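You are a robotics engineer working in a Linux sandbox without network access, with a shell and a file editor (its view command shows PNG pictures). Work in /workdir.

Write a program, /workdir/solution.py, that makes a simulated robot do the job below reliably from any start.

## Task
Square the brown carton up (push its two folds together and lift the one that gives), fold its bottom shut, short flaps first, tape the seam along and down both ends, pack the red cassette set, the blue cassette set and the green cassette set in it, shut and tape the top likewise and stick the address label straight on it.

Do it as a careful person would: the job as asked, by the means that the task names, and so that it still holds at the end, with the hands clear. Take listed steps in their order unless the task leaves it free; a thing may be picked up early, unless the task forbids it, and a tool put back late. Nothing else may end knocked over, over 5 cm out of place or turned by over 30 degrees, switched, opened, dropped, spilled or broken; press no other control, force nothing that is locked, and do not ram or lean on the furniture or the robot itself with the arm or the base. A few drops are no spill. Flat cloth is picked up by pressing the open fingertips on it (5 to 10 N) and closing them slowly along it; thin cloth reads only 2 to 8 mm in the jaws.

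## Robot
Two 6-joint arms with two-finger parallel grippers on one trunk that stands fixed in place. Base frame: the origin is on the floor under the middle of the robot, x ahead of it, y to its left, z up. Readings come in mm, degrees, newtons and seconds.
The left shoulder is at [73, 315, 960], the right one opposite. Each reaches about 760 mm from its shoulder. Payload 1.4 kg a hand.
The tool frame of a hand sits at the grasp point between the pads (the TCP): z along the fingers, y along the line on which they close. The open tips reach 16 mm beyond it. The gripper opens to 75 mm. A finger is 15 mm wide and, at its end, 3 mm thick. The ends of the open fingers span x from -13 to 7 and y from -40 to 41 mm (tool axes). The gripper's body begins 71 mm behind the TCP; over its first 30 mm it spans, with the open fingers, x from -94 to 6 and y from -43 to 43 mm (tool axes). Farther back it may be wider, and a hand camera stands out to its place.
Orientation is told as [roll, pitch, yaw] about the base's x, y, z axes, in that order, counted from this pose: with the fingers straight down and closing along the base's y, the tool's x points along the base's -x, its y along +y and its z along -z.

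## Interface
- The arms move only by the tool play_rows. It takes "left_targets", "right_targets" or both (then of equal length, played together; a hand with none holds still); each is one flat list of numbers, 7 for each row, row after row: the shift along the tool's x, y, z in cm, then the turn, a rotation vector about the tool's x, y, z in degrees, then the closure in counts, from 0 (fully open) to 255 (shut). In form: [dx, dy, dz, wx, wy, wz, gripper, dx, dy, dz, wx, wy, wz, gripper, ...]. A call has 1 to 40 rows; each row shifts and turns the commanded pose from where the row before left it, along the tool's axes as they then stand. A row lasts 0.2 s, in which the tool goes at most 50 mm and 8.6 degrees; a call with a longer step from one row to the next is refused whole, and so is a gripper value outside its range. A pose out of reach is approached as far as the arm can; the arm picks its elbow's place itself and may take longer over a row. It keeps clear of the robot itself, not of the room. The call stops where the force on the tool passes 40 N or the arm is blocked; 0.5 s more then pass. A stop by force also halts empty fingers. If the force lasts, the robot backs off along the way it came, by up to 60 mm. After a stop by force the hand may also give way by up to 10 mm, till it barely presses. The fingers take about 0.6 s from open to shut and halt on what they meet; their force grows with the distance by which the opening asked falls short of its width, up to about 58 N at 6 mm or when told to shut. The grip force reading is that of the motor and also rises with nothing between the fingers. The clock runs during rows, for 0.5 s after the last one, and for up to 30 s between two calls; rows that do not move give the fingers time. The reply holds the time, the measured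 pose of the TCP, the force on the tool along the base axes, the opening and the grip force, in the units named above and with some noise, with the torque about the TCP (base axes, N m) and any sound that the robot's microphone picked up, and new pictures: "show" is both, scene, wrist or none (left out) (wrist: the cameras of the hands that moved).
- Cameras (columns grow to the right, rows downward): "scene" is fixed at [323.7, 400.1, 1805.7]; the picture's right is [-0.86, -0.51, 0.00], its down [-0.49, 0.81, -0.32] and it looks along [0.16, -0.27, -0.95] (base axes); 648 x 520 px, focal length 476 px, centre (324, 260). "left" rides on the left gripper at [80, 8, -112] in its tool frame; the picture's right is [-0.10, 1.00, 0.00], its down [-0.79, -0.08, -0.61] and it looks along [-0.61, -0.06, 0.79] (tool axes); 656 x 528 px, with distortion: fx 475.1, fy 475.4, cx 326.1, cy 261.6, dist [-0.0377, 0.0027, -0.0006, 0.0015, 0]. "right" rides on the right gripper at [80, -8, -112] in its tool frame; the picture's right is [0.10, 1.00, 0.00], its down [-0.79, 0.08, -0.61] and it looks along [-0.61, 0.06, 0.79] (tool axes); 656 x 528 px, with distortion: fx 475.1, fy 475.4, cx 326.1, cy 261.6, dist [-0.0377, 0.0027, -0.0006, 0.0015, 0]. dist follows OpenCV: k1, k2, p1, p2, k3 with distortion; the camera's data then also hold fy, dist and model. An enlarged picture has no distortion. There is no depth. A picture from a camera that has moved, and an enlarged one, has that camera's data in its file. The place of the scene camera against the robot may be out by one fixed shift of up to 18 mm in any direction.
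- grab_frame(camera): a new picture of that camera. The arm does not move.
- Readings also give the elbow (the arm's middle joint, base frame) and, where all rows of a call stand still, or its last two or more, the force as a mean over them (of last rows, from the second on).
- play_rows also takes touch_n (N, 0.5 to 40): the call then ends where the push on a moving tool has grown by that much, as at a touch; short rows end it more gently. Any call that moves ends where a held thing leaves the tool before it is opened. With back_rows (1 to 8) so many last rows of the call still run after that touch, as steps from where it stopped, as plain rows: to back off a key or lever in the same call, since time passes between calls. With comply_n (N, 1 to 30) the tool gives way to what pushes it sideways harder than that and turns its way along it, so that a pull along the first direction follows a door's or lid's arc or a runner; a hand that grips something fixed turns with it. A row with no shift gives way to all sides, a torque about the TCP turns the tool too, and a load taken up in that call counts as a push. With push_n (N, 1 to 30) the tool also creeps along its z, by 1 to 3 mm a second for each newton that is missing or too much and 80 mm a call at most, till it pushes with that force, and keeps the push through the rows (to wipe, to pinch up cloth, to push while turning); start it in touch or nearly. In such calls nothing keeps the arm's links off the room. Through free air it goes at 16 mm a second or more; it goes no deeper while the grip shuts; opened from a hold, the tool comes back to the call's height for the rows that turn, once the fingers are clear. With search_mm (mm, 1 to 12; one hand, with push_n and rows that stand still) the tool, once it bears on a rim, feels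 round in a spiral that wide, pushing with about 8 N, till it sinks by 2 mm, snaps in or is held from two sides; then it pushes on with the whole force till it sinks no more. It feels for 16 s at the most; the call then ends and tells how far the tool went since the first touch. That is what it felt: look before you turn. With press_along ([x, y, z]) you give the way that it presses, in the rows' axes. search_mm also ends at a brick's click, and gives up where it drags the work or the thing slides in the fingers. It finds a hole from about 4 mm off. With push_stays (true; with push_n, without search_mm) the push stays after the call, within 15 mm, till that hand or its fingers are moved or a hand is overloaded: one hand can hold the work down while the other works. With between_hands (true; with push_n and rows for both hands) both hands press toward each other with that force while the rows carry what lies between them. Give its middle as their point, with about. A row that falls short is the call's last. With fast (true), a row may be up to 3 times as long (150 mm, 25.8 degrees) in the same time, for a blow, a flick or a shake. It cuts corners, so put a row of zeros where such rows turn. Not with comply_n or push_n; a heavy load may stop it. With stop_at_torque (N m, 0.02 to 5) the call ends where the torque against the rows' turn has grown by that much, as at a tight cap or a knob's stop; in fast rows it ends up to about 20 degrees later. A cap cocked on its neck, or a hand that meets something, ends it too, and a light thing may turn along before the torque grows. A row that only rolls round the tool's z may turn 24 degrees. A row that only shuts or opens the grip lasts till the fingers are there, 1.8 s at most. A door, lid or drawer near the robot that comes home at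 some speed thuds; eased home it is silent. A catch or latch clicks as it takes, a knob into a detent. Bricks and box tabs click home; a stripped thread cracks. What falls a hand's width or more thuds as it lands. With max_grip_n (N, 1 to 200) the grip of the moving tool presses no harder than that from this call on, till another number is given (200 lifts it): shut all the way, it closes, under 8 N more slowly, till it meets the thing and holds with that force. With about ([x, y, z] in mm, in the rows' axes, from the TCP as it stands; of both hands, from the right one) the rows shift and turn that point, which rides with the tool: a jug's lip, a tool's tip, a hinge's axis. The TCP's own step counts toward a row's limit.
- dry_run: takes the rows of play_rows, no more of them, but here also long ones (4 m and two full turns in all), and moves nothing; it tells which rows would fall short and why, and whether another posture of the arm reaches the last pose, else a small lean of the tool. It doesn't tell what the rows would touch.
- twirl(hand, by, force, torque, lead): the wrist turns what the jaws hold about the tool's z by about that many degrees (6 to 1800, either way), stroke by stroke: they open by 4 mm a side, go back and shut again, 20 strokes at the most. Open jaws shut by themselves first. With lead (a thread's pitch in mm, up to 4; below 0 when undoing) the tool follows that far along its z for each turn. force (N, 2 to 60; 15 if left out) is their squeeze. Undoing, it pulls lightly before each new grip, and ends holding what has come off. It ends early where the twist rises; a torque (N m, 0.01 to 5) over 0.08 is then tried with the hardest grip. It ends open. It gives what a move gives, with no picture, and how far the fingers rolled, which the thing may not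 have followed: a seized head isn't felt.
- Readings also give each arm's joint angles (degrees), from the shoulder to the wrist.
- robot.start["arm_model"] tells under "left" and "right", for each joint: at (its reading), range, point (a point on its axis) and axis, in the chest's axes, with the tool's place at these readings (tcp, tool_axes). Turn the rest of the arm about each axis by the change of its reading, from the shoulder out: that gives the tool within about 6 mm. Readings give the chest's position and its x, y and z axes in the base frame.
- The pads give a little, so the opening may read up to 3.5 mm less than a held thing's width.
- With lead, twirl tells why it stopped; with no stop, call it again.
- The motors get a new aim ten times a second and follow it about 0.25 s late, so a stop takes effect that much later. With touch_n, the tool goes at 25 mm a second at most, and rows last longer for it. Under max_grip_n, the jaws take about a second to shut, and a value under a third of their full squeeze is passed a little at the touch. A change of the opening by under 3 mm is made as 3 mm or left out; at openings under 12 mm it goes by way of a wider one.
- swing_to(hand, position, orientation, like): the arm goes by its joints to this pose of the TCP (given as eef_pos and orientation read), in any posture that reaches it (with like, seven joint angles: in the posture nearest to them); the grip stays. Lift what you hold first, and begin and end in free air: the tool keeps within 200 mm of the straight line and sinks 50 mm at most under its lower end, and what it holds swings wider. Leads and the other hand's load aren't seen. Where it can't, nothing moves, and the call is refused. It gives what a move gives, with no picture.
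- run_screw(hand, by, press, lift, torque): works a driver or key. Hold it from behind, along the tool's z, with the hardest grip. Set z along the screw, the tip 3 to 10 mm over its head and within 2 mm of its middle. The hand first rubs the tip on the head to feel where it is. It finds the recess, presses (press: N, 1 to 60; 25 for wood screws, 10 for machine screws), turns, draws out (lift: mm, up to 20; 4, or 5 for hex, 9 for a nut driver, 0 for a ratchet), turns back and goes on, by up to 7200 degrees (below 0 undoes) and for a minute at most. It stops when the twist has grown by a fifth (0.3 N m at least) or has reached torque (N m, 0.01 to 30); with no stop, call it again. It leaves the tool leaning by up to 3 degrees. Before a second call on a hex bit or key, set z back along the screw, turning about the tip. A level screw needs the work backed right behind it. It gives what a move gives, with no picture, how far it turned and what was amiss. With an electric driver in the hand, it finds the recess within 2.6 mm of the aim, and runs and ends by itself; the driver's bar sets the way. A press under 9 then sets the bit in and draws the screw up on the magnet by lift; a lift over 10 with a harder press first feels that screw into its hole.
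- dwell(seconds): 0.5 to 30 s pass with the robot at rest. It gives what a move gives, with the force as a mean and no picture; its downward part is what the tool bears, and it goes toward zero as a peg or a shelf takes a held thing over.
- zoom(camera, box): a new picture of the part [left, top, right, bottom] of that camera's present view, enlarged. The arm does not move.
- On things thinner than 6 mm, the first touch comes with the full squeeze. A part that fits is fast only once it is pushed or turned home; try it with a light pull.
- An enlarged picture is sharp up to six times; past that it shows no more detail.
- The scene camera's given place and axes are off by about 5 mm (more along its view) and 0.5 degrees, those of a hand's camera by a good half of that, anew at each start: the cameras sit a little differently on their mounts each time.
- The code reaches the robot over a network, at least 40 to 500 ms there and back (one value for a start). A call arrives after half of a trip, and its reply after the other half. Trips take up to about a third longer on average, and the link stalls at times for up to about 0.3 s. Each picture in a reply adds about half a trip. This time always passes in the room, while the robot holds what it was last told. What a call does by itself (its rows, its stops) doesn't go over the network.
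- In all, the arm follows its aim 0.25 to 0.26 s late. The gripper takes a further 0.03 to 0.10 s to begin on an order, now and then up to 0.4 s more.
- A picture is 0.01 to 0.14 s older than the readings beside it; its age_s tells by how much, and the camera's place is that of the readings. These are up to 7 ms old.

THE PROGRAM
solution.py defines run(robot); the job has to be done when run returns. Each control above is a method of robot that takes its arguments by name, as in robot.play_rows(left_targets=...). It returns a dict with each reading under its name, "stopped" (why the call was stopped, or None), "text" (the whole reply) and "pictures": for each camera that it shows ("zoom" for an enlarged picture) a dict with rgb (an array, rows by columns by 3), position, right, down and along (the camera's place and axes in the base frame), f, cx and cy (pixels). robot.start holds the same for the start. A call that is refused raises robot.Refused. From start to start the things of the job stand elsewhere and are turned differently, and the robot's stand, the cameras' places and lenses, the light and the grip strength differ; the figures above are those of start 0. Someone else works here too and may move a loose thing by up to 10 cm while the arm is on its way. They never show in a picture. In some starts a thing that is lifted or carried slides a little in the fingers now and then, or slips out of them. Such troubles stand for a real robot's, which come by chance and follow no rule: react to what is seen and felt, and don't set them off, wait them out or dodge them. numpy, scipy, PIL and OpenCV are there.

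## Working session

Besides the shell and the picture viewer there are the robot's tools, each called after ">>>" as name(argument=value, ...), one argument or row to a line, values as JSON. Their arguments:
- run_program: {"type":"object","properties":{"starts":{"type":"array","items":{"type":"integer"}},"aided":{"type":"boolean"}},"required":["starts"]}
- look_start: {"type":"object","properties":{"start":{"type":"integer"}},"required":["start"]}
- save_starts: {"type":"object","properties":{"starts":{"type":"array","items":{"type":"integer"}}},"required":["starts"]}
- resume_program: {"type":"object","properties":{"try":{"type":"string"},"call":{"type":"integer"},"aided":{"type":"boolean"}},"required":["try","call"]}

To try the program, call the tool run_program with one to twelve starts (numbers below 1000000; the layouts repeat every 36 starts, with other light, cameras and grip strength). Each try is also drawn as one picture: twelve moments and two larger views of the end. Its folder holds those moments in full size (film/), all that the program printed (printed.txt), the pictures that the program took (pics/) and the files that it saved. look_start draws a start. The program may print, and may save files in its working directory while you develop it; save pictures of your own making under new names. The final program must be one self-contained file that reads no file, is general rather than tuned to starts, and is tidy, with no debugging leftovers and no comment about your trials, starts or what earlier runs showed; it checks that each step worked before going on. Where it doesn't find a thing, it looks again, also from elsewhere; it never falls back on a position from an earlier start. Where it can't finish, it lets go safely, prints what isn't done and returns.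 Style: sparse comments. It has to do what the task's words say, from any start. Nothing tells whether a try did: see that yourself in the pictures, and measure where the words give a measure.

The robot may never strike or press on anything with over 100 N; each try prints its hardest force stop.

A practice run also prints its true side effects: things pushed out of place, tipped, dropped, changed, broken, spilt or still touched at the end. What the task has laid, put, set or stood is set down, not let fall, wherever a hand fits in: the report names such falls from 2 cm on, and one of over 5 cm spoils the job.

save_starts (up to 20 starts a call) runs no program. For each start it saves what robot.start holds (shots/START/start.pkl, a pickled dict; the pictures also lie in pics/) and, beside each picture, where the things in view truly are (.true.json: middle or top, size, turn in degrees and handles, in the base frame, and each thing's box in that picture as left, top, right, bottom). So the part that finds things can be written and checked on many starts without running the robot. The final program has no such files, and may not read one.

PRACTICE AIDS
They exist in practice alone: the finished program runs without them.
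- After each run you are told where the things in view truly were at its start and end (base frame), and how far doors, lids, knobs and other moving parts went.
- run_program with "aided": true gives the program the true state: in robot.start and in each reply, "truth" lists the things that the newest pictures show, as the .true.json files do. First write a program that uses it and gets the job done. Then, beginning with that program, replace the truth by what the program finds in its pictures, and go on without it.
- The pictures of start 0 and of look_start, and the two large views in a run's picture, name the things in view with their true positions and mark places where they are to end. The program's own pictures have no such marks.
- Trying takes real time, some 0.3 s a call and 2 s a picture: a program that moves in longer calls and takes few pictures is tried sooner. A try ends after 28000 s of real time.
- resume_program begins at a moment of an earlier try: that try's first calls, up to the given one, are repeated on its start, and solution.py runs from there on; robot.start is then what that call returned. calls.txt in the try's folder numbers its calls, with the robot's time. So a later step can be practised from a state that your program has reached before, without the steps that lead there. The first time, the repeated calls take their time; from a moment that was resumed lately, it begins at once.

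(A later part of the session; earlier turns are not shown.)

```bash
cd /workdir; cat src/label.py src/main.py
```

```text
# The near finger's pad against the label's overhanging edge: how far ahead of and above that edge's place, and the opening.
LIFT = ((4, 1, 75), (5.5, 8, 75), (8.5, 15, 75), (13, 20, 75), (15, 22, 60), (17, 23, 45), (18, 24, 30), (19, 25, 15), (20, 26, 0))
PEEL = np.array([(2, 15), (8, 30), (25, 55), (50, 80), (50, 110)])
SHEET = np.column_stack([Z, X, Y])


def shut_box(x, y, yaw):
    return Carton((x, y, TABLE + 50), yaw, folds=[90] * 4, under=[90] * 4)


def label_grip(label, bend, skew, flip, spare):
    """The near finger comes down spare short of the label's overhanging end and turns it up; the far one then closes on it.

    Returns the hand's path, and where the peeled label's middle and axes will be in its frame."""
    u, v = heading(label[2]), heading(label[2] + 90)
    R = rot(u, -bend) @ frame(v * cos(skew) - u * sin(skew), Z * flip)
    axes, shallow = R.T @ rot(u, -bend - 2) @ rot(Z, label[2]), max(0, 22 - 75 * cos(bend))
    edge = vec(*label[:2], TABLE + 75) - v * LABEL[1] / 2 - R[:, 2] * shallow
    path = [(edge + v * ahead + Z * up + R[:, 1] * flip * width / 2, R, counts(width)) for ahead, up, width in ((-spare, 0, 75), *LIFT)]
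    return path, (axes[:, 1] * (LABEL[1] / 2 + shallow - 9), axes)


def peeling(label, pose):
    return [(pose[0] + heading(label[2] + 90) * ahead + Z * up, pose[1]) for ahead, up in PEEL]


def peeling_score(b, grip):
    path = label_grip(b.label, *grip)[0]
    (p, R, _), around = path[0], b.blocks('feeder', 'carton')
    stages = (75, [p + Z * 45, p, path[1][0]]), (15, [pose[0] for pose in path[-2:] + peeling(b.label, path[-1])[1::2]])
    return min(b.a.score('right', np.array([ps]), repeated(R[None], len(ps)), width, around, [b.things['feeder']], False)[0] for width, ps in stages)


def laying_plan(a, box, held, blocks):
    """The label's free end meets the top first; the hand then sinks round it and draws back from under it.

    Returns the score, the hand's poses and the place where the label comes to lie."""
    (middle, axes), options = held, []
    free = (middle - TIP) @ axes[:, 1] + LABEL[1] / 2
    root = middle + axes[:, 1] * (LABEL[1] / 2 - free)
    for turn, side, tilt in itertools.product((-90, 90), (-24, 24), (40, 45, 50)):
        lying_axes, place = box.axes @ rot(Z, turn), box.at(0, side, DEPTH / 2 + 1.5)
        arc = [(free * cos(t) - 0.08 * (tilt - t), free * sin(t)) for t in np.linspace(tilt, 5, 9)]
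        way = [np.add(arc[0], (0, 28)), *arc, np.add(arc[-1], (30, 6)), np.add(arc[-1], (60, 36))]
        R = lying_axes @ rot(X, -tilt) @ axes.T
        ps = np.array([place + lying_axes[:, 1] * (LABEL[1] / 2 - back) + Z * up - R @ root for back, up in way])
        score = a.score('right', ps[None], repeated(R[None], len(ps)), 10, blocks, [box.body(False)], False)[0]
        options.append((min(score, 8) - (tilt - 40) / 5, [(p, R) for p in ps], (place, lying_axes)))
    return max(options, key=lambda option: option[0])


def label_again(b, views):
    others = b.solids('feeder')
    pose = best_fit(lambda k: [label_sheet(*k)], [b.label], (4, 4, 2), views, 'paper', others, 4, least=0.7)
    return find_label(views, b.table, others) if pose is None else pose


def best_label_grip(b, box, missed=()):
    """A grip that peels the label and can lay it on the carton, if it can be unlike those that have missed; and its score."""
    grips = sorted(itertools.product((66, 72, 77, 81), (0, -15, 15, -30, 30), (1, -1), (10, 5)),
                   key=lambda grip: max(grip[0], 2 * grip[0] - 77) + abs(grip[1]) / 3 - 1.5 * grip[3])
    layable = lambda grip: laying_plan(b.a, box, label_grip(b.label, *grip)[1], b.blocks('carton'))[0]
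    grip, score = first_good(grips, (lambda grip: 8 - 2 * missed.count(grip[1:3]), lambda grip: peeling_score(b, grip), layable), 6)
    note('label grip', grip, score)
    return grip, score


def ease_feeder(b):
    """Pushes a feeder that stands too near the robot for the hand a little away, by one corner after the other."""
    a, old = b.a, b.label
    for _ in range(4):
        u, v, side = heading(b.label[2]), heading(b.label[2] + 90), 1 if b.label[2] <= old[2] else -1
        if (b.label - old)[0] > 17:
            return
        tips = vec(*b.label[:2], TABLE + 58) + u * side * 50 + np.outer((-50, -50, -16), v) + np.outer((50, 0, 0), Z)
        leans = np.array([rot(v, skew * side) @ frame(-Z * cos(t) - v * sin(t), v * side) for t in (14, 22) for skew in (0, 15, -15)])
        scores, ps, Rs = tip_plan(a, 'right', tips, leans, b.blocks('feeder'), [])
        score, ps, Rs = best_path((np.minimum(scores, 5), ps, Rs))
        note('ease', side, scores, ps[1], Rs[0][:, 2])
        if score < 0:
            return
        a.grip('right', 0)
        a.reach('right', ps[0], Rs[0], b.blocks())
        a.level('right')
        a.move('right', ps[1], speed=6)
        for _ in range(12):
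            a.shift('right', v * np.clip((ps[2] - a.pose('right')[0]) @ v, 0, 8), speed=4)
        spy(b, 'push'); lspy(b, 'push')
        a.move('right', a.pose('right')[0] - v * 8 + u * side * 10, speed=6)
        a.shift('right', Z * 50)
        b.set_label(b.search('label', lambda views: label_again(b, views), ps[2], ['right']))
        note('label', old, b.label)


def label_stays(b):
    """Whether the label is still on its feeder; the right hand moves aside if it hides that from the fixed camera."""
    middle = vec(*b.label[:2], TABLE + 75)
    for d in (Z * 20, -Y * 60, X * 90):
        b.a.move('right', *shifted('right', b.a.aim['right'], d))
        view = b.e.scene(middle, 380)
        if view.sample(view.free, outline(Block(middle, b.label[2], (*LABEL, 0)))[None, :, :3]).mean() > 0.6:
            break
    return best_fit(lambda k: [label_sheet(*k)], [b.label], (3, 3, 2), [view], 'paper', (), 4, least=0.7) is not None and not FAKE


def peel_label(b):
    """Peels the label off its feeder; returns where it should be in the hand's frame."""
    a, sure, missed = b.a, False, []
    for _ in range(6):
        arrange(b)
        a.park('left', b.blocks())
        old, grip = b.label, best_label_grip(b, b.box, missed)[0]
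        p, R, a.closure['right'] = label_grip(old, *grip)[0][0]
        a.reach('right', p + Z * 45, R, b.blocks())
        a.level('right')
        pose = label_again(b, [b.e.hand('right'), b.e.scene(p, 380)])
        note('label', old, pose, [(t['centre'], t['yaw']) for t in thing('address label')])
        if pose is None and not sure:
            b.set_label(b.search('label', lambda views: label_again(b, views), p, ['right']))
            sure = True
            continue
        b.set_label(old if pose is None else pose)
        sure = False
        if norm(b.label - old) > 10:
            continue
        path, held = label_grip(b.label, *grip)
        a.move('right', *path[0][:2], speed=8)
        a.shift('right', np.clip(a.lag('right', np.zeros(3)), -3, 3), speed=4)
        path = [(p + a.aim['right'][0] - path[0][0], R, closure) for p, R, closure in path]
        lspy(b, 'open')
        a.play({'right': [pose for pose in path[1:5] for _ in range(3)]})
        lspy(b, 'raised')
        a.play({'right': [pose for pose in path[5:] for _ in range(3)] + path[-1:] * 4}, max_grip_n=25)
        lspy(b, 'pinched')
        a.play({'right': through([a.aim['right'], *peeling(b.label, a.aim['right'])], 6)})
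        lspy(b, 'peeled')
        if not label_stays(b):
            return held
        missed.append(grip[1:3])
    raise Trouble('the label does not come off its feeder')


def label_in_hand(b, held, views):
    """Where the views show the label in the hand's frame, or None."""
    p, R = b.a.pose('right')
    moved = lambda k: (held[0] + held[1] @ k[:3], held[1] @ from_rotvec(k[3:]))
    shape = lambda k: [Block(p + R @ moved(k)[0], R @ moved(k)[1] @ SHEET, (0.2, *LABEL))]
    k = best_fit(shape, [np.zeros(6)], (4, 5, 3, 4, 2, 3), views, 'paper', (), 4, least=0.6)
    note('in hand', k, SUPPORT[0], None if k is None else shape(k)[0].middle, [(t['centre'], t['yaw'], t['tilt']) for t in thing('address label')])
    return None if k is None else moved(k)


def lay_label(b):
    """Sticks the held label on the carton's top."""
    a, held = b.a, b.label_held
    for attempt in range(4):
        score, poses, place = laying_plan(a, b.box, held, b.blocks('carton'))
        note('lay', score, poses[0][0], poses[0][1][:, 2])
        corners = held[0] + np.array(list(itertools.product((-30, 30), (0, 48), (0,)))) @ held[1].T
        a.hold('right', np.column_stack([corners, np.full(4, 12)]))
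        a.reach('right', *poses[0], b.blocks())
        a.level('right')
        old, views = b.box, b.views(place[0] + Z * 30, ['left'], ((25, 55, 330), (0, 70, 380))[attempt % 2], 340)
        a.hold('right', None)
        found = b.find_box(views, [old], (5, 3, 0.3, 0.1))
        b.set_box(b.see_box((5, 3, 0.3, 0.1)) if found is None else found[0])
        if norm(b.box.middle - old.middle) > 12 or b.box.axes[:, 0] @ old.axes[:, 0] < cos(6):
            continue
        seen = label_in_hand(b, held, views)
        if seen is not None or attempt:
            held = seen or held
            break
    a.park('left', b.blocks())
    score, poses, place = laying_plan(a, b.box, held, b.blocks('carton'))
    a.move('right', *poses[0])
    a.level('right')
    lspy(b, 'hover')
    b.label_held, b.label_laid = None, place
    a.play({'right': through(poses[:-2], 4)})
    lspy(b, 'down')
    a.grip('right', 10)
    a.play({'right': glide(*poses[-3:-1], 3) + glide(*poses[-2:], 8)})
    lspy(b, 'laid')


def press_label(b, place):
    """Dabs the label down with the shut right hand."""
    a, (middle, axes) = b.a, place
    spots = [middle + axes @ vec(x * (-1) ** i, y, 0) for i, y in enumerate((48, 24, 0, -24, -48)) for x in (-27, 0, 27)]
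    leans, tips = hands(range(-30, 61, 30), (10, 25, 35), (0, -45, 45)), np.array([spots[0] + Z * 25, *spots, spots[-1] + Z * 50])
    scores, _, Rs = tip_plan(a, 'right', tips, leans, b.blocks('carton'), [b.box.body(False)], other=True)
    R = Rs[np.argmax(np.minimum(scores, 9) - Rs[:, 0, 2, 2]), 0]
    a.closure['right'] = 255
    a.reach('right', tips[0] - R @ TIP, R, b.blocks())
    path = []
    for spot in spots:
        over, on = (spot + Z * 9 - R @ TIP, R), braced('right', spot - Z * 2 - R @ TIP, R, -Z * 7)
        path += [over, over, *glide(over, on, 5), on, on, over, over]
    a.play({'right': path})
    a.shift('right', Z * 50)


def label_askew(b, place):
    """By how many degrees the label lies askew on the carton; None if it is not to be seen there."""
    views = b.views(place[0], ['left'], (0, 70, 380), 340)
    found = b.find_box(views, [b.box], (3, 2, 0.3, 0.1))
    box = b.box if found is None else found[0]
    guess = *place[0][:2], bearing(place[1][:, 0])
    pose = best_fit(lambda k: [label_sheet(*k, place[0][2] - TABLE)], [guess], (8, 8, 5), views, 'paper', (), 4, least=0.7)
    note('label lies', pose, guess, SUPPORT[0], box.middle, bearing(box.axes[:, 0]), [(t['centre'], t['yaw'], t['tilt']) for t in thing('address label')])
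    return None if pose is None else abs(wrap(pose[2] - bearing(box.axes[:, 0]), 90))


def arrange(b):
    """Moves the feeder or the carton if the label cannot be peeled and laid as they stand."""
    if not b.eased and b.label[0] < 300 and all(best_label_grip(b, box)[1] < 2 for box in (b.box, shut_box(*b.turning))):
        b.eased = True
        ease_feeder(b)
    a, blocks = b.a, b.blocks('carton')
    if best_label_grip(b, b.box)[1] < 2:
        held = label_grip(b.label, *best_label_grip(b, shut_box(*b.turning))[0])[1]
        layable = lambda box: laying_plan(a, box, held, blocks)[0]
        spots = (shut_box(*place) for place in np.linspace(place_of(b.box), b.turning + (20, -20, 20), 7))
        bring_box(b, first_good(spots, (layable, lambda box: carrying_plan(a, box, place_of(box), 0, blocks)[0]), 7)[0], lambda box: layable(box) > 5)


def stick_label(b):
    a = b.a
    if b.label_laid is None:
        if b.label_held is None:
            b.label_held = peel_label(b)
        lay_label(b)
    press_label(b, b.label_laid)
    a.park('right', b.blocks())
    askew = label_askew(b, b.label_laid)
    if askew is None and label_stays(b):
        b.label_laid = None
    if askew is None or askew > 8:
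        raise Trouble('the label does not lie straight on the carton')
def work_spot(b, height, under):
    """Where the standing carton is best folded and taped."""
    a, blocks = b.a, b.blocks('carton', *ORDER)
    places = sorted(itertools.product(range(410, 561, 15), range(-150, 101, 20), range(-55, -14, 5)),
                    key=lambda p: norm(vec(p[0] - 485, p[1] + 50, (p[2] + 40) * 4)))

    def room(box):
        rim = outline(Block((*box.middle[:2], TABLE + 30), box.axes, box.body().size))
        return min(inside(b.table, rim).min() - 10, gap(rim, blocks[1:]) - 25)

    spot, score = first_good((Carton((x, y, TABLE + height), yaw, under=[under] * 4) for x, y, yaw in places),
                             (room, lambda box: 9 - gun_hindrance(b, box), lambda box: taping_plan(a, box, b.blocks('carton', 'gun', *ORDER))[0],
                              lambda box: first_plan(a, box, blocks)[0] + 4,
                              lambda box: straddle_plan(a, box, blocks)[0] + 1, lambda box: pressing_plan(a, box, blocks)[0] + 1,
                              lambda box: squaring_plan(a, tube_track(box.but(shear=76), box, 140, box), blocks)[0] + 3 if under == 0 else 8), 8)
    note('spot', score, place_of(spot))
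    return spot


def find_things(b):
    b.take_stock()
    b.spot, b.turning = work_spot(b, 119, 0), turning_place(b)
    b.standing = standing_place(b)
    b.opening = opening_place(b)


def shut_top(b):
    b.spot = work_spot(b, 50, 90)
    shut(b)


STEPS = (('survey the table', Bench.get_bearings), ('find the things', find_things), ('make room', make_room),
         ('open the carton', open_carton), ('stand it up', stand_up), ('square it', square), ('fold the bottom shut', shut),
         ('tape the bottom', tape), ('lay the gun back', tidy_gun), ('turn it over', turn_over), ('pack it', pack),
         ('fold the top shut', shut_top), ('tape the top', tape), ('stick the label on', stick_label), ('lay the gun back', tidy_gun))


def let_go(b):
    """Sets down what the hands hold, except the label, takes them off the carton and parks them."""
    a = b.a
    sides = SIDES if b.label_held is None else ['left']
    for side in sides:
        if side == 'right' and a.weight[side] is not None:
            a.shift(side, Z * 60)
            put_gun_back(b)
        if a.load[side] is not None:
            a.feel(side, -Z, 220)
            a.hold(side, None)
        a.move(side, *a.pose(side))
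        if a.point(side)[2] < TABLE + 250:
            a.grip(side, min(75, a.opening(side) + 12))
            a.shift(side, Z * 20 - a.aim[side][1][:, 2] * 60, speed=12)
    for side in sides:
        a.park(side, b.blocks())


def look_again(b):
    if b.opening is None:
        return
    if is_lying(b.box):
        see_lying(b, b.box.shear, 2, 30, 60)
    else:
        see_flaps(b)
    glance(b)


def attempt(b, *actions):
    """Does the actions in turn; returns what went wrong, or None."""
    try:
        for action in actions:
            action(b)
    except Exception as trouble:
        note('TROUBLE', repr(trouble), ' '.join(f.name for f in traceback.extract_tb(trouble.__traceback__)[1:]))
        return trouble
    return None


def run(robot):
    b = Bench(robot)
    for i, (name, step) in enumerate(STEPS):
        print(f'{b.a.reply["time"]:.0f} s: {name}')
        trouble = attempt(b, step)
        for last in (False, False, True):
            if trouble is None:
                break
            if last or isinstance(trouble, Slipped):
                b.label_held = None
            attempt(b, let_go)
            if last:
                print(f'Stopped because {trouble}. Not done: ' + '; '.join(left for left, _ in STEPS[i:]))
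                return
            print(f'Trying again because {trouble}.')
            trouble = attempt(b, look_again, step)
    print('The carton is packed, taped and labelled.')
```

```bash
cd /workdir; cat src/tape.py
```

```text
ROLLER = vec(141, -51.5, 0)
GUN_BALLS = np.array([(0, 0, z, 13) for z in (-16, 0, 16)] + [(x, 31.5, 0, 15) for x in (-175, -225, -255, -282)]
                     + [(-106 + 28 * cos(t), 60 + 28 * sin(t), 0, 30) for t in range(0, 360, 45)]
                     + [(-25, 20, 0, 28), (-50, 30, 0, 28), (-145, 70, -20, 12)])
# The tool's pose in the gun's frame, which has its origin in the roller, x toward the nose and y toward the roll.
GUN_GRIP = vec(-178, 31.5, 0), frame(vec(sin(18), 0, -cos(18)), -Y)
GUN_WEIGHT, GUN_MIDDLE = 4.5, vec(-120, 38, -3)
# The roller's way: along the carton, over its top, the handle's tilt, and the push along the carton and up.
DOWN_FAR = [(135, 35, 80, 0, 0), (130, -50, 80, 0, 0)]
UP_FAR = [(116, -50, 80, -5, 0), (116, -36, 80, -5, 1.3), (116, -20, 80, -5, 1.3), (116, -4, 80, -5, 1.3)]
OVER_FAR = [(120, -2, 80, 0, 0), (118, 19, 78, 0, 0), (98, 19, 75, 0, 0), (98, 12, 75, 0, -6), (72, 12, 72, -1.5, -6)]
ALONG = [(x, 12, tilt, -1.5, -6) for x, tilt in ((50, 62), (20, 55), (-10, 50), (-40, 45), (-70, 38), (-97, 35))]
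OVER_NEAR = [(-104, 16, 35, 0, 0), (-128, 15, 35, 0, 0), (-128, -17, 32, 0, 0)]
DOWN_NEAR = [(-116, -17, 32, 5, 0), (-116, -32, 32, 5, -1.3), (-116, -46, 32, 5, -1.3)]
CUT = [(-122, -46, 32, 0, 0), (-124, -46, 50, 0, 0), (-140, -25, 50, 0, 0), (-140, 90, 55, 0, 0)]


def gun_pose(box, along, height, tilt):
    """The gun upright over the seam with its handle raised by tilt."""
    length = box.axes[:, 0]
    return box.at(along, 0, DEPTH / 2 + 1.5 + height), np.column_stack([length, Z, np.cross(length, Z)]) @ rot(Z, -tilt)


def gun_grip(slant):
    """The grip with the fingers turned toward the handle's end by slant."""
    return GUN_GRIP[0], GUN_GRIP[1] @ rot(Y, -slant)


def gun_load(slant=0):
    p, R = gun_grip(slant)
    return np.column_stack([(GUN_BALLS[:, :3] - p) @ R, GUN_BALLS[:, 3]])


def gun_way(box, way):
    return map(np.array, zip(*(holding(gun_pose(box, *k[:3]), GUN_GRIP) for k in way)))


def taping_plan(a, box, blocks):
    ps, Rs = gun_way(box, DOWN_FAR + OVER_FAR[3:] + ALONG[1::2] + OVER_NEAR[2:] + DOWN_NEAR[2:] + CUT[1:])
    return a.score('right', ps[None], Rs[None], 22, blocks, [box.body(False)], False, gun_load())


def gun_on_table(pose):
    return vec(*pose[:2], TABLE + 29) + rot(Z, pose[2]) @ ROLLER, rot(Z, pose[2])


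def gun_again(b, views):
    """Where the gun lies now, first sought where it lay."""
    others = b.solids('gun')
    pose = best_fit(lambda k: gun_parts(*k)[:1], [b.gun], (4, 4, 2), views, 'red', [*others, gun_parts(*b.gun)[1]], 4, least=0.6)
    return find_gun(views, others) if pose is None else pose


def gun_reach(b, pose, blocks=(), slant=0):
    """The hand's pose at the lying gun. Far out the fingers lean, and the gun rolls into line with them as it rises.

    Also returns how far the handle has to rise for that, and a score."""
    (p, R), leans = holding(gun_on_table(pose), gun_grip(slant)), np.arange(0, 45, 4)
    ps, Rs = p + np.outer(sin(leans), Z * 6), rot(heading(pose[2]), leans) @ R
    around = [*b.blocks('gun', 'carton', *ORDER), *blocks]
    score = np.minimum(b.a.score('right', ps[:, None] + np.outer((0, 75), Z), repeated(Rs, 2), 52, around, other=False), 8) - leans / 8
    best = np.argmax(score)
    return ps[best], Rs[best], 38 * sin(leans[best]), score[best]


def gun_hindrance(b, box):
    return gun_reach(b, b.gun)[3] - gun_reach(b, b.gun, [box.body()])[3]


def take_gun(b, slant=0):
    """Lifts the gun by its handle."""
    a, b.slant = b.a, slant
    for _ in range(5):
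        old, (p, R, *_) = b.gun, gun_reach(b, b.gun, carton_parts(b.box), slant)
        a.closure['right'] = counts(52)
        a.reach('right', p + Z * 75, R, parts(b))
        pose = gun_again(b, [b.e.hand('right'), b.e.scene(p, 450)])
        note('gun', old, pose)
        b.set_gun(b.search('tape gun', lambda views: gun_again(b, views), p, ['right']) if pose is None else pose)
        if pose is None or norm(b.gun - old) > 12:
            continue
        p, R, rise, score = gun_reach(b, b.gun, carton_parts(b.box), slant)
        note('gun reach', rise, score)
        a.move('right', p + Z * 45, R)
        a.move('right', p, speed=12)
        a.settle('right', p, np.zeros(3), 1.5)
        if 17 < a.grip('right', 0, max_grip_n=12) < 27 + rise:
            a.play({'right': [(p + Z * rise * share, R) for share in (0.3, 0.6, 1, 1)]}, max_grip_n=200)
            a.hold('right', gun_load(slant), GUN_WEIGHT, (GUN_MIDDLE - GUN_GRIP[0]) @ gun_grip(slant)[1])
            del b.things['gun'], b.things['gun handle']
            if b.gun_left is not None and norm((b.gun - b.gun_left)[:2]) > 25 and not slant:
                b.gun_home = b.gun
            b.gun_left = None
            a.play({'right': glide(a.aim['right'], (p + Z * 35, R), 8) + glide((p + Z * 35, R), (p + Z * 70, R), 15)})
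            note('gun lifted', a.opening('right'))
            return
        a.grip('right', 52)
        a.move('right', p + Z * 75, R)
    raise Trouble('the tape gun could not be gripped')


def put_gun_back(b):
    """Lays the gun where it belongs; if that is far out, a little nearer."""
    b.gun = b.gun_home + unit((FOOT['right'] - b.gun_home) * (1, 1, 0)) * min(gun_reach(b, b.gun_home)[2], 14)
    a, (p, R, rise, _) = b.a, gun_reach(b, b.gun, carton_parts(b.box), b.slant)
    a.reach('right', p + Z * 60, R, parts(b))
    a.move('right', p + Z * (rise + 8), speed=12)
    a.shift('right', -Z * 6, speed=3)
    a.hold('right', None)
    a.play({'right': [(p + Z * (rise - 1), R)] * 2 + [(p + Z * rise * share, R, counts(52 - 30 * share)) for share in np.linspace(0.9, 0, 8)]})
    a.shift('right', Z * 80)
    b.set_gun(b.gun)
    b.gun_left = b.gun


def lose_gun(b):
    """Finds the gun after it has slipped out of the fingers."""
    a = b.a
    a.hold('right', None)
    a.shift('right', Z * 60)
    lift_off(a, 'left', b.box)
    b.set_gun(b.search('tape gun', lambda views: gun_again(b, views), gun_on_table(b.gun)[0]))


def tidy_gun(b):
    """Lays the gun back in its place if it has slipped down elsewhere or lies out of the usual grip's reach."""
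    for _ in range(3):
        astray = norm((b.gun - b.gun_home)[:2]) > 30 or abs(wrap(b.gun[2] - b.gun_home[2])) > 15
        if not astray or b.gun_left is not None and gun_reach(b, b.gun)[3] > -2:
            return
        reaches = lambda slant: min(gun_reach(b, pose, carton_parts(b.box), slant)[3] for pose in (b.gun, b.gun_home))
        slant, score = first_good((0, 20, 40), [reaches], 2)
        note('tidy', b.gun, b.gun_home, slant, score)
        if score < -5:
            return
        try:
            take_gun(b, slant)
            put_gun_back(b)
        except Slipped:
            lose_gun(b)


class Roller:
    """Leads the gun's roller over the carton; slip is where it truly is less where it reads, in the carton's axes."""

    def __init__(self, b):
        self.b, self.slip, self.at = b, np.zeros(3), -GUN_GRIP[0] @ GUN_GRIP[1]

    def pose(self, along, height, tilt, push, lift):
        box = self.b.box
        p, R = holding(gun_pose(box, along, height, tilt), GUN_GRIP)
        return braced('right', p - box.axes @ self.slip, R, box.axes[:, 0] * push + Z * lift, self.at)

    def miss(self, along, height, *_):
        """What the roller lacks of that place, in the carton's axes."""
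        box = self.b.box
        return (gun_pose(box, along, height, 0)[0] - self.b.a.point('right', self.at)) @ box.axes - self.slip

    def follow(self, way):
        """Returns how many lengths of tape were heard to come off the roll."""
        a, stops = self.b.a, [self.b.a.aim['right']] + [self.pose(*k) for k in way]
        if a.play({'right': through(stops, 8, 4, self.at)}):
            raise Blocked('the tape gun is held up')
        gspy(self.b, GUN_GRIP, way[-1]); note('      slip', self.slip, 'miss', self.miss(*way[-1]), a.heard)
        return a.heard.count('rip')

    def press(self, place, axis):
        """Presses on a face, which shows where the roller is along that axis."""
        rips = self.follow([place])
        self.slip[axis] += np.clip(self.miss(*place)[axis], -14, 14)
        return rips + self.follow([place])

    def line_up(self):
        """Lines the roller up with the seam, by the camera of the hand that holds the flaps."""
        b, sides = self.b, np.arange(-60, 60.1, 0.5)
        view, box = b.e.hand('left'), b.box
        turns, spans = np.arange(-8, 8.1, 0.5), np.arange(-20, 96, 2.0)
        lines = box.at(0, 0, DEPTH / 2 + 1.5) + (rot(Z, turns) @ box.axes[:, 0])[:, None] * spans[:, None]
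        strips = lines[:, None] + np.outer(sides, box.axes[:, 1])[:, None]
        light, free = (vec(*(view.sample(image, strip) for strip in strips)) for image in (view.tones()[..., 1], view.free))
        dips = ((ndimage.median_filter(light, (1, 31, 1)) - light) * ndimage.minimum_filter1d(free, 15, 1)).mean(-1)
        turn, side = np.unravel_index(np.argmax(ndimage.uniform_filter1d(dips, 5)), dips.shape)
        note('seam', turns[turn], sides[side], dips.max())
        if dips.max() > 0.12:
            b.set_box(box.but(middle=box.at(0, sides[side], 0), axes=rot(Z, turns[turn]) @ box.axes))
        box, roller = b.box, b.a.point('right', self.at)
        lines = (roller - box.axes[:, 0] * 12 + np.outer(np.arange(-4, 16), Z))[:, None] + np.outer(sides, box.axes[:, 1])
        tape = view.sample(view.mask('tape'), lines).mean(0)
        match = np.convolve(tape, np.r_[[-1] * 16, [1] * 100, [-1] * 16] / 100, 'same')
        note('roller', sides[np.argmax(match)], match.max())
        if match.max() > 0.4:
            self.slip[1] = sides[np.argmax(match)]

    def tape_wall(self, clear, way):
        """Rolls over a wall; if no tape comes, again a little to either side."""
        for side in (0, 7, -14):
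            self.slip[1] += side
            self.follow(clear)
            if self.press(way[0], 0) + self.follow(way[1:]):
                return True
            self.follow([(clear[-1][0], *way[-1][1:3], 0, 0)])
            clear = clear[-1:]
        self.slip[1] += 7
        return False


def hold_shut(b):
    """Presses both long flaps down with the open left hand; returns whether they lie flat."""
    a, box = b.a, b.box
    length, across = box.axes.T[:2]
    side = 0.5 * FLAP * (sin(box.folds[3]) - sin(box.folds[2]))
    heights, widths = vec(135, 105, 90, 75, 64, 56, 51, 50), vec(75, 75, 75, 70, 62, 54, 48, 48)
    tips = np.array([box.at(-20, side * share, h) for share, h in zip(np.clip((heights - 60) / 45, 0, 1), heights)])
    leans = np.array([frame(length * sin(t) - Z * cos(t), across) for t in (40, 45, 35)])
    scores, ps, Rs = tip_plan(a, 'left', tips, leans, b.blocks('carton'), [box.body(False)], 75, other=True)
    score, _, axes = best_path((np.minimum(scores, (8, 7, 3)), ps, Rs))
    note('hold', score, axes[0].T @ box.axes)
    path = tip_path('left', tips, np.outer((0, 0, 3, 7, 10, 11, 12, 12), -Z), axes)
    a.closure['left'] = 0
    a.travel('left', *path[0], parts(b))
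    if b.box_moved(['left']):
        return False
    a.play({'left': [(*pose, counts(width)) for pose, width in zip(path, widths) for _ in range(2)]})
    spy(b, 'held')
    note('tips', (a.point('left') - box.middle) @ box.axes)
    b.set_box(box.but(folds=(90, 90, 90, 90)))
    return a.point('left')[2] < box.middle[2] + DEPTH / 2 + 12


def pressing_plan(a, box, blocks):
    """The shut left hand bears on the top beside the seam, clear of the gun's way."""
    way = OVER_FAR[-1:] + ALONG[::2] + ALONG[-1:] + OVER_NEAR[1:2] + DOWN_NEAR[-1:] + CUT[1::2]
    right = arm_balls('right', inverse('right', *gun_way(box, way))[0], 22, gun_load())
    leans = hands(bearing(-box.axes[:, 1]) + vec(0, 15, 30, 45, 60), (25, 40, 55), range(-180, 1, 45))
    options = []
    for along, enough in ((-58, 9), (-78, 7)):
        score, ps, Rs = tip_plan(a, 'left', np.array([box.at(along, 57, h) for h in (95, 50)]), leans, blocks, [box.body(False)])
        apart = gap_between(arm_balls('left', inverse('left', ps[:, 1:], Rs[:, 1:])[0], 0), right).min(-1)
        options.append(best_path((np.minimum(np.minimum(score, apart / 2 - 2), enough) - 2 * Rs[:, 0, 2, 2] - 1, ps, Rs)))
    return max(options, key=lambda option: option[0])


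def press_top(b):
    a = b.a
    score, ps, Rs = pressing_plan(a, b.box, b.blocks('carton'))
    note('press', score, (ps[1] - b.box.middle) @ b.box.axes, Rs[0].T @ b.box.axes)
    a.closure['left'] = 255
    a.travel('left', ps[0], Rs[0], b.blocks())
    a.move('left', ps[1] + Z * 8, speed=12)
    a.move('left', *braced('left', ps[1], Rs[1], -Z * 13), speed=4)


def lay_strip(b):
    """Lays one strip up the far wall, along the seam and down the near wall; returns whether all of it was heard."""
    a, roller = b.a, Roller(b)
    a.reach('right', *roller.pose(*DOWN_FAR[0]), parts(b))
    a.level('right')
    if not hold_shut(b):
        return False
    roller.line_up()
    if not roller.tape_wall(DOWN_FAR, UP_FAR):
        roller.follow(DOWN_FAR[::-1])
        return False
    roller.follow(OVER_FAR[:3])
    rips = roller.press(OVER_FAR[3], 2) + roller.follow(OVER_FAR[4:])
    lift_off(a, 'left', b.box)
    press_top(b)
    spy(b, 'pressed')
    rips += roller.follow(ALONG[:-1])
    roller.slip[2] += np.clip(roller.miss(*ALONG[-2])[2], -10, 10)
    for edge in ALONG[-1][0] + roller.miss(*ALONG[-2])[0] - vec(0, 5, 10):
        rips += roller.follow([(edge, *ALONG[-1][1:])])
        if roller.miss(*ALONG[-1])[2] > 6:
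            break
    roller.slip[0] -= 9
    whole = roller.tape_wall(OVER_NEAR, DOWN_NEAR)
    roller.follow(CUT[:-1])
    a.move('right', *roller.pose(*CUT[-1]), speed=8, turn=4, about=roller.at)
    return whole and rips >= 6


def lift_off(a, side, box):
    """Takes a hand that presses on the carton's top off it."""
    p, R = a.pose(side)
    if p[2] < box.middle[2] + DEPTH / 2 + 45:
        a.move(side, p + Z * 10, R, speed=5)
        a.shift(side, Z * 15 - R[:, 2] * 55)


def tape_contrast(view, points, across):
    """How far the picture at the points differs from that beside the strip; nan if they are hidden."""
    rows = points[:, None] + np.outer((-52, -44, -36, -12, -7, 9, 36, 44, 52), across)
    step = vec(-0.5, 1, -0.5) @ view.sample(view.tones(), rows).reshape(-1, 3, 3, 3).mean((0, 2))
    return norm(step) if view.sample(view.free, rows).min() > 0.9 else np.nan


def strip_lies(b):
    """Whether no bare card is seen along the seam or where the strip should end."""
    box = b.box
    length, across = box.axes.T[:2]
    end = box.at(-LENGTH / 2 - 3.5, 0, DEPTH / 2) - np.outer((12, 20, 28), Z)
    hand_view, scene = b.e.look('left', end[1], b.blocks(), bearing(length), 40, 330), b.e.scene(box.middle)
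    tops = [box.at(along, 0, DEPTH / 2 + 1.5) + np.outer((-12, 0, 12), length) for along in (-70, 0, 70)]
    seen = [np.fmax(*(tape_contrast(view, points, across) for view in (hand_view, scene))) for points in tops]
    if unit(end[1] - hand_view.p) @ length > 0.5:
        seen.append(tape_contrast(hand_view, end, across))
    note('contrast', np.multiply(seen, 100))
    return FAKE or not np.any(np.less(seen, 0.05))


def taping_score(b, box):
    blocks = b.blocks('carton', 'gun')
    return min(taping_plan(b.a, box, blocks)[0], pressing_plan(b.a, box, blocks)[0], 10 - gun_hindrance(b, box))


def tape(b):
    """Tapes the upper end's seam and puts the gun back."""
    a, cramped = b.a, False
    for _ in range(4):
        if gun_reach(b, b.gun)[3] < -2:
            tidy_gun(b)
        if taping_score(b, b.box) < 3:
            bring_box(b, b.spot)
        if cramped or taping_score(b, b.box) < -1:
            carry_box(b, best_carry(b, near(place_of(b.box) + 9 * Z), 0, lambda box: taping_score(b, box) - 2))
        whole = cramped = False
        try:
            take_gun(b)
            try:
                whole = lay_strip(b)
            except Blocked:
                cramped = True
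                a.shift('right', Z * 110)
            note('strip', whole)
            lift_off(a, 'left', b.box)
            a.park('left', b.blocks())
            put_gun_back(b)
        except Slipped:
            lose_gun(b)
        if whole:
            b.see_box((8, 5, 1, 10))
            if strip_lies(b):
                return
        b.see_box((8, 5, 1, 10), [b.box.but(folds=(85, 85, 45, 45))])
    raise Trouble('the seam does not get taped')
```

View /workdir/runs/099_start186/film.png

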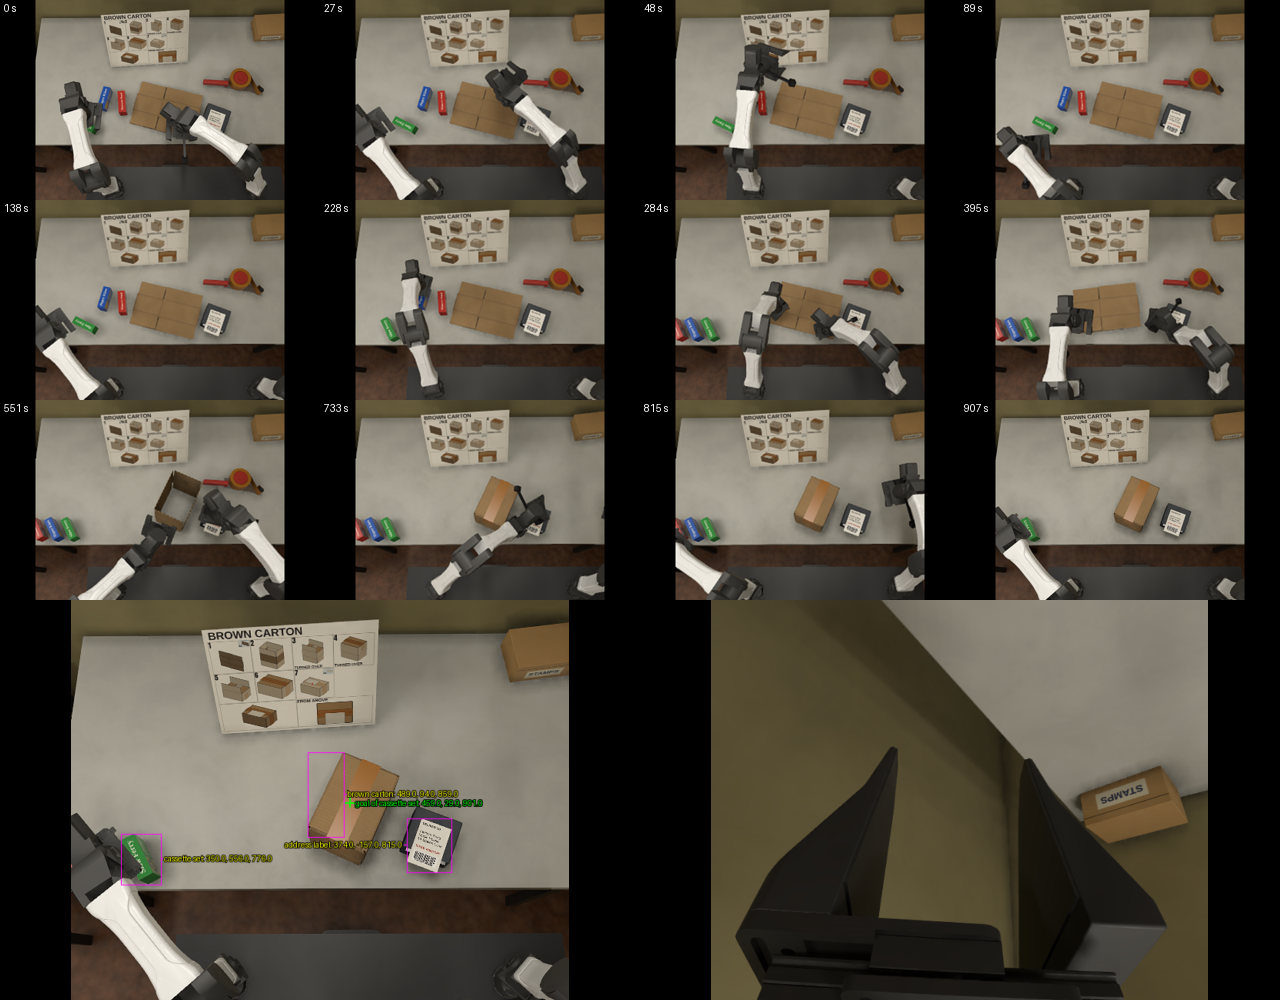

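```bash
cd /workdir; awk '$2>660 && $2<740' runs/099_start186/calls.txt | cut -c1-220 | head -80; head -3 runs/099_start186/calls.txt; ls runs/099_start186/film; ls runs/099_start186/pics | tail -60 | tr '\n' ' '
```

```text
378 660.2 s play_rows
379 663.7 s play_rows
380 665.6 s play_rows
381 666.5 s play_rows
382 668.4 s play_rows
383 670.9 s play_rows
384 672.2 s play_rows
385 679.1 s play_rows
386 680.6 s play_rows
387 683.3 s play_rows
388 690.5 s play_rows
389 692.1 s play_rows
390 695.8 s play_rows
391 697.5 s play_rows
392 698.3 s play_rows
393 700.0 s play_rows
394 704.0 s play_rows
395 707.9 s play_rows
396 710.4 s play_rows
397 711.9 s play_rows
398 715.1 s play_rows
399 719.8 s play_rows
400 721.4 s dwell
401 722.5 s play_rows
402 728.8 s play_rows
403 732.2 s play_rows
404 733.4 s dwell
405 733.5 s grab_frame
406 734.8 s dwell
407 735.0 s grab_frame
408 735.2 s zoom
409 739.4 s play_rows
1 0.1 s grab_frame
2 2.5 s play_rows
3 6.5 s play_rows
00_0s.png
01_27s.png
02_48s.png
03_89s.png
04_138s.png
05_228s.png
06_284s.png
07_395s.png
08_551s.png
09_733s.png
10_815s.png
11_907s.png
491_zoom.json 491_zoom.png 494_left.json 494_left.png 495_zoom.json 495_zoom.png 498_right.json 498_right.png 499_zoom.json 499_zoom.png 503_right.json 503_right.png 504_zoom.json 504_zoom.png 507_right.json 507_right.png 508_zoom.json 508_zoom.png 511_right.json 511_right.png 512_zoom.json 512_zoom.png 515_right.json 515_right.png 516_zoom.json 516_zoom.png 524_left.json 524_left.png 526_right.json 526_right.png 527_zoom.json 527_zoom.png 528_zoom.json 528_zoom.png 530_zoom.json 530_zoom.png 533_left.json 533_left.png 534_zoom.json 534_zoom.png 537_right.json 537_right.png 538_zoom.json 538_zoom.png 541_right.json 541_right.png 542_zoom.json 542_zoom.png 545_right.json 545_right.png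 546_zoom.json 546_zoom.png 549_right.json 549_right.png 550_zoom.json 550_zoom.png 553_right.json 553_right.png 554_zoom.json 554_zoom.png 
```

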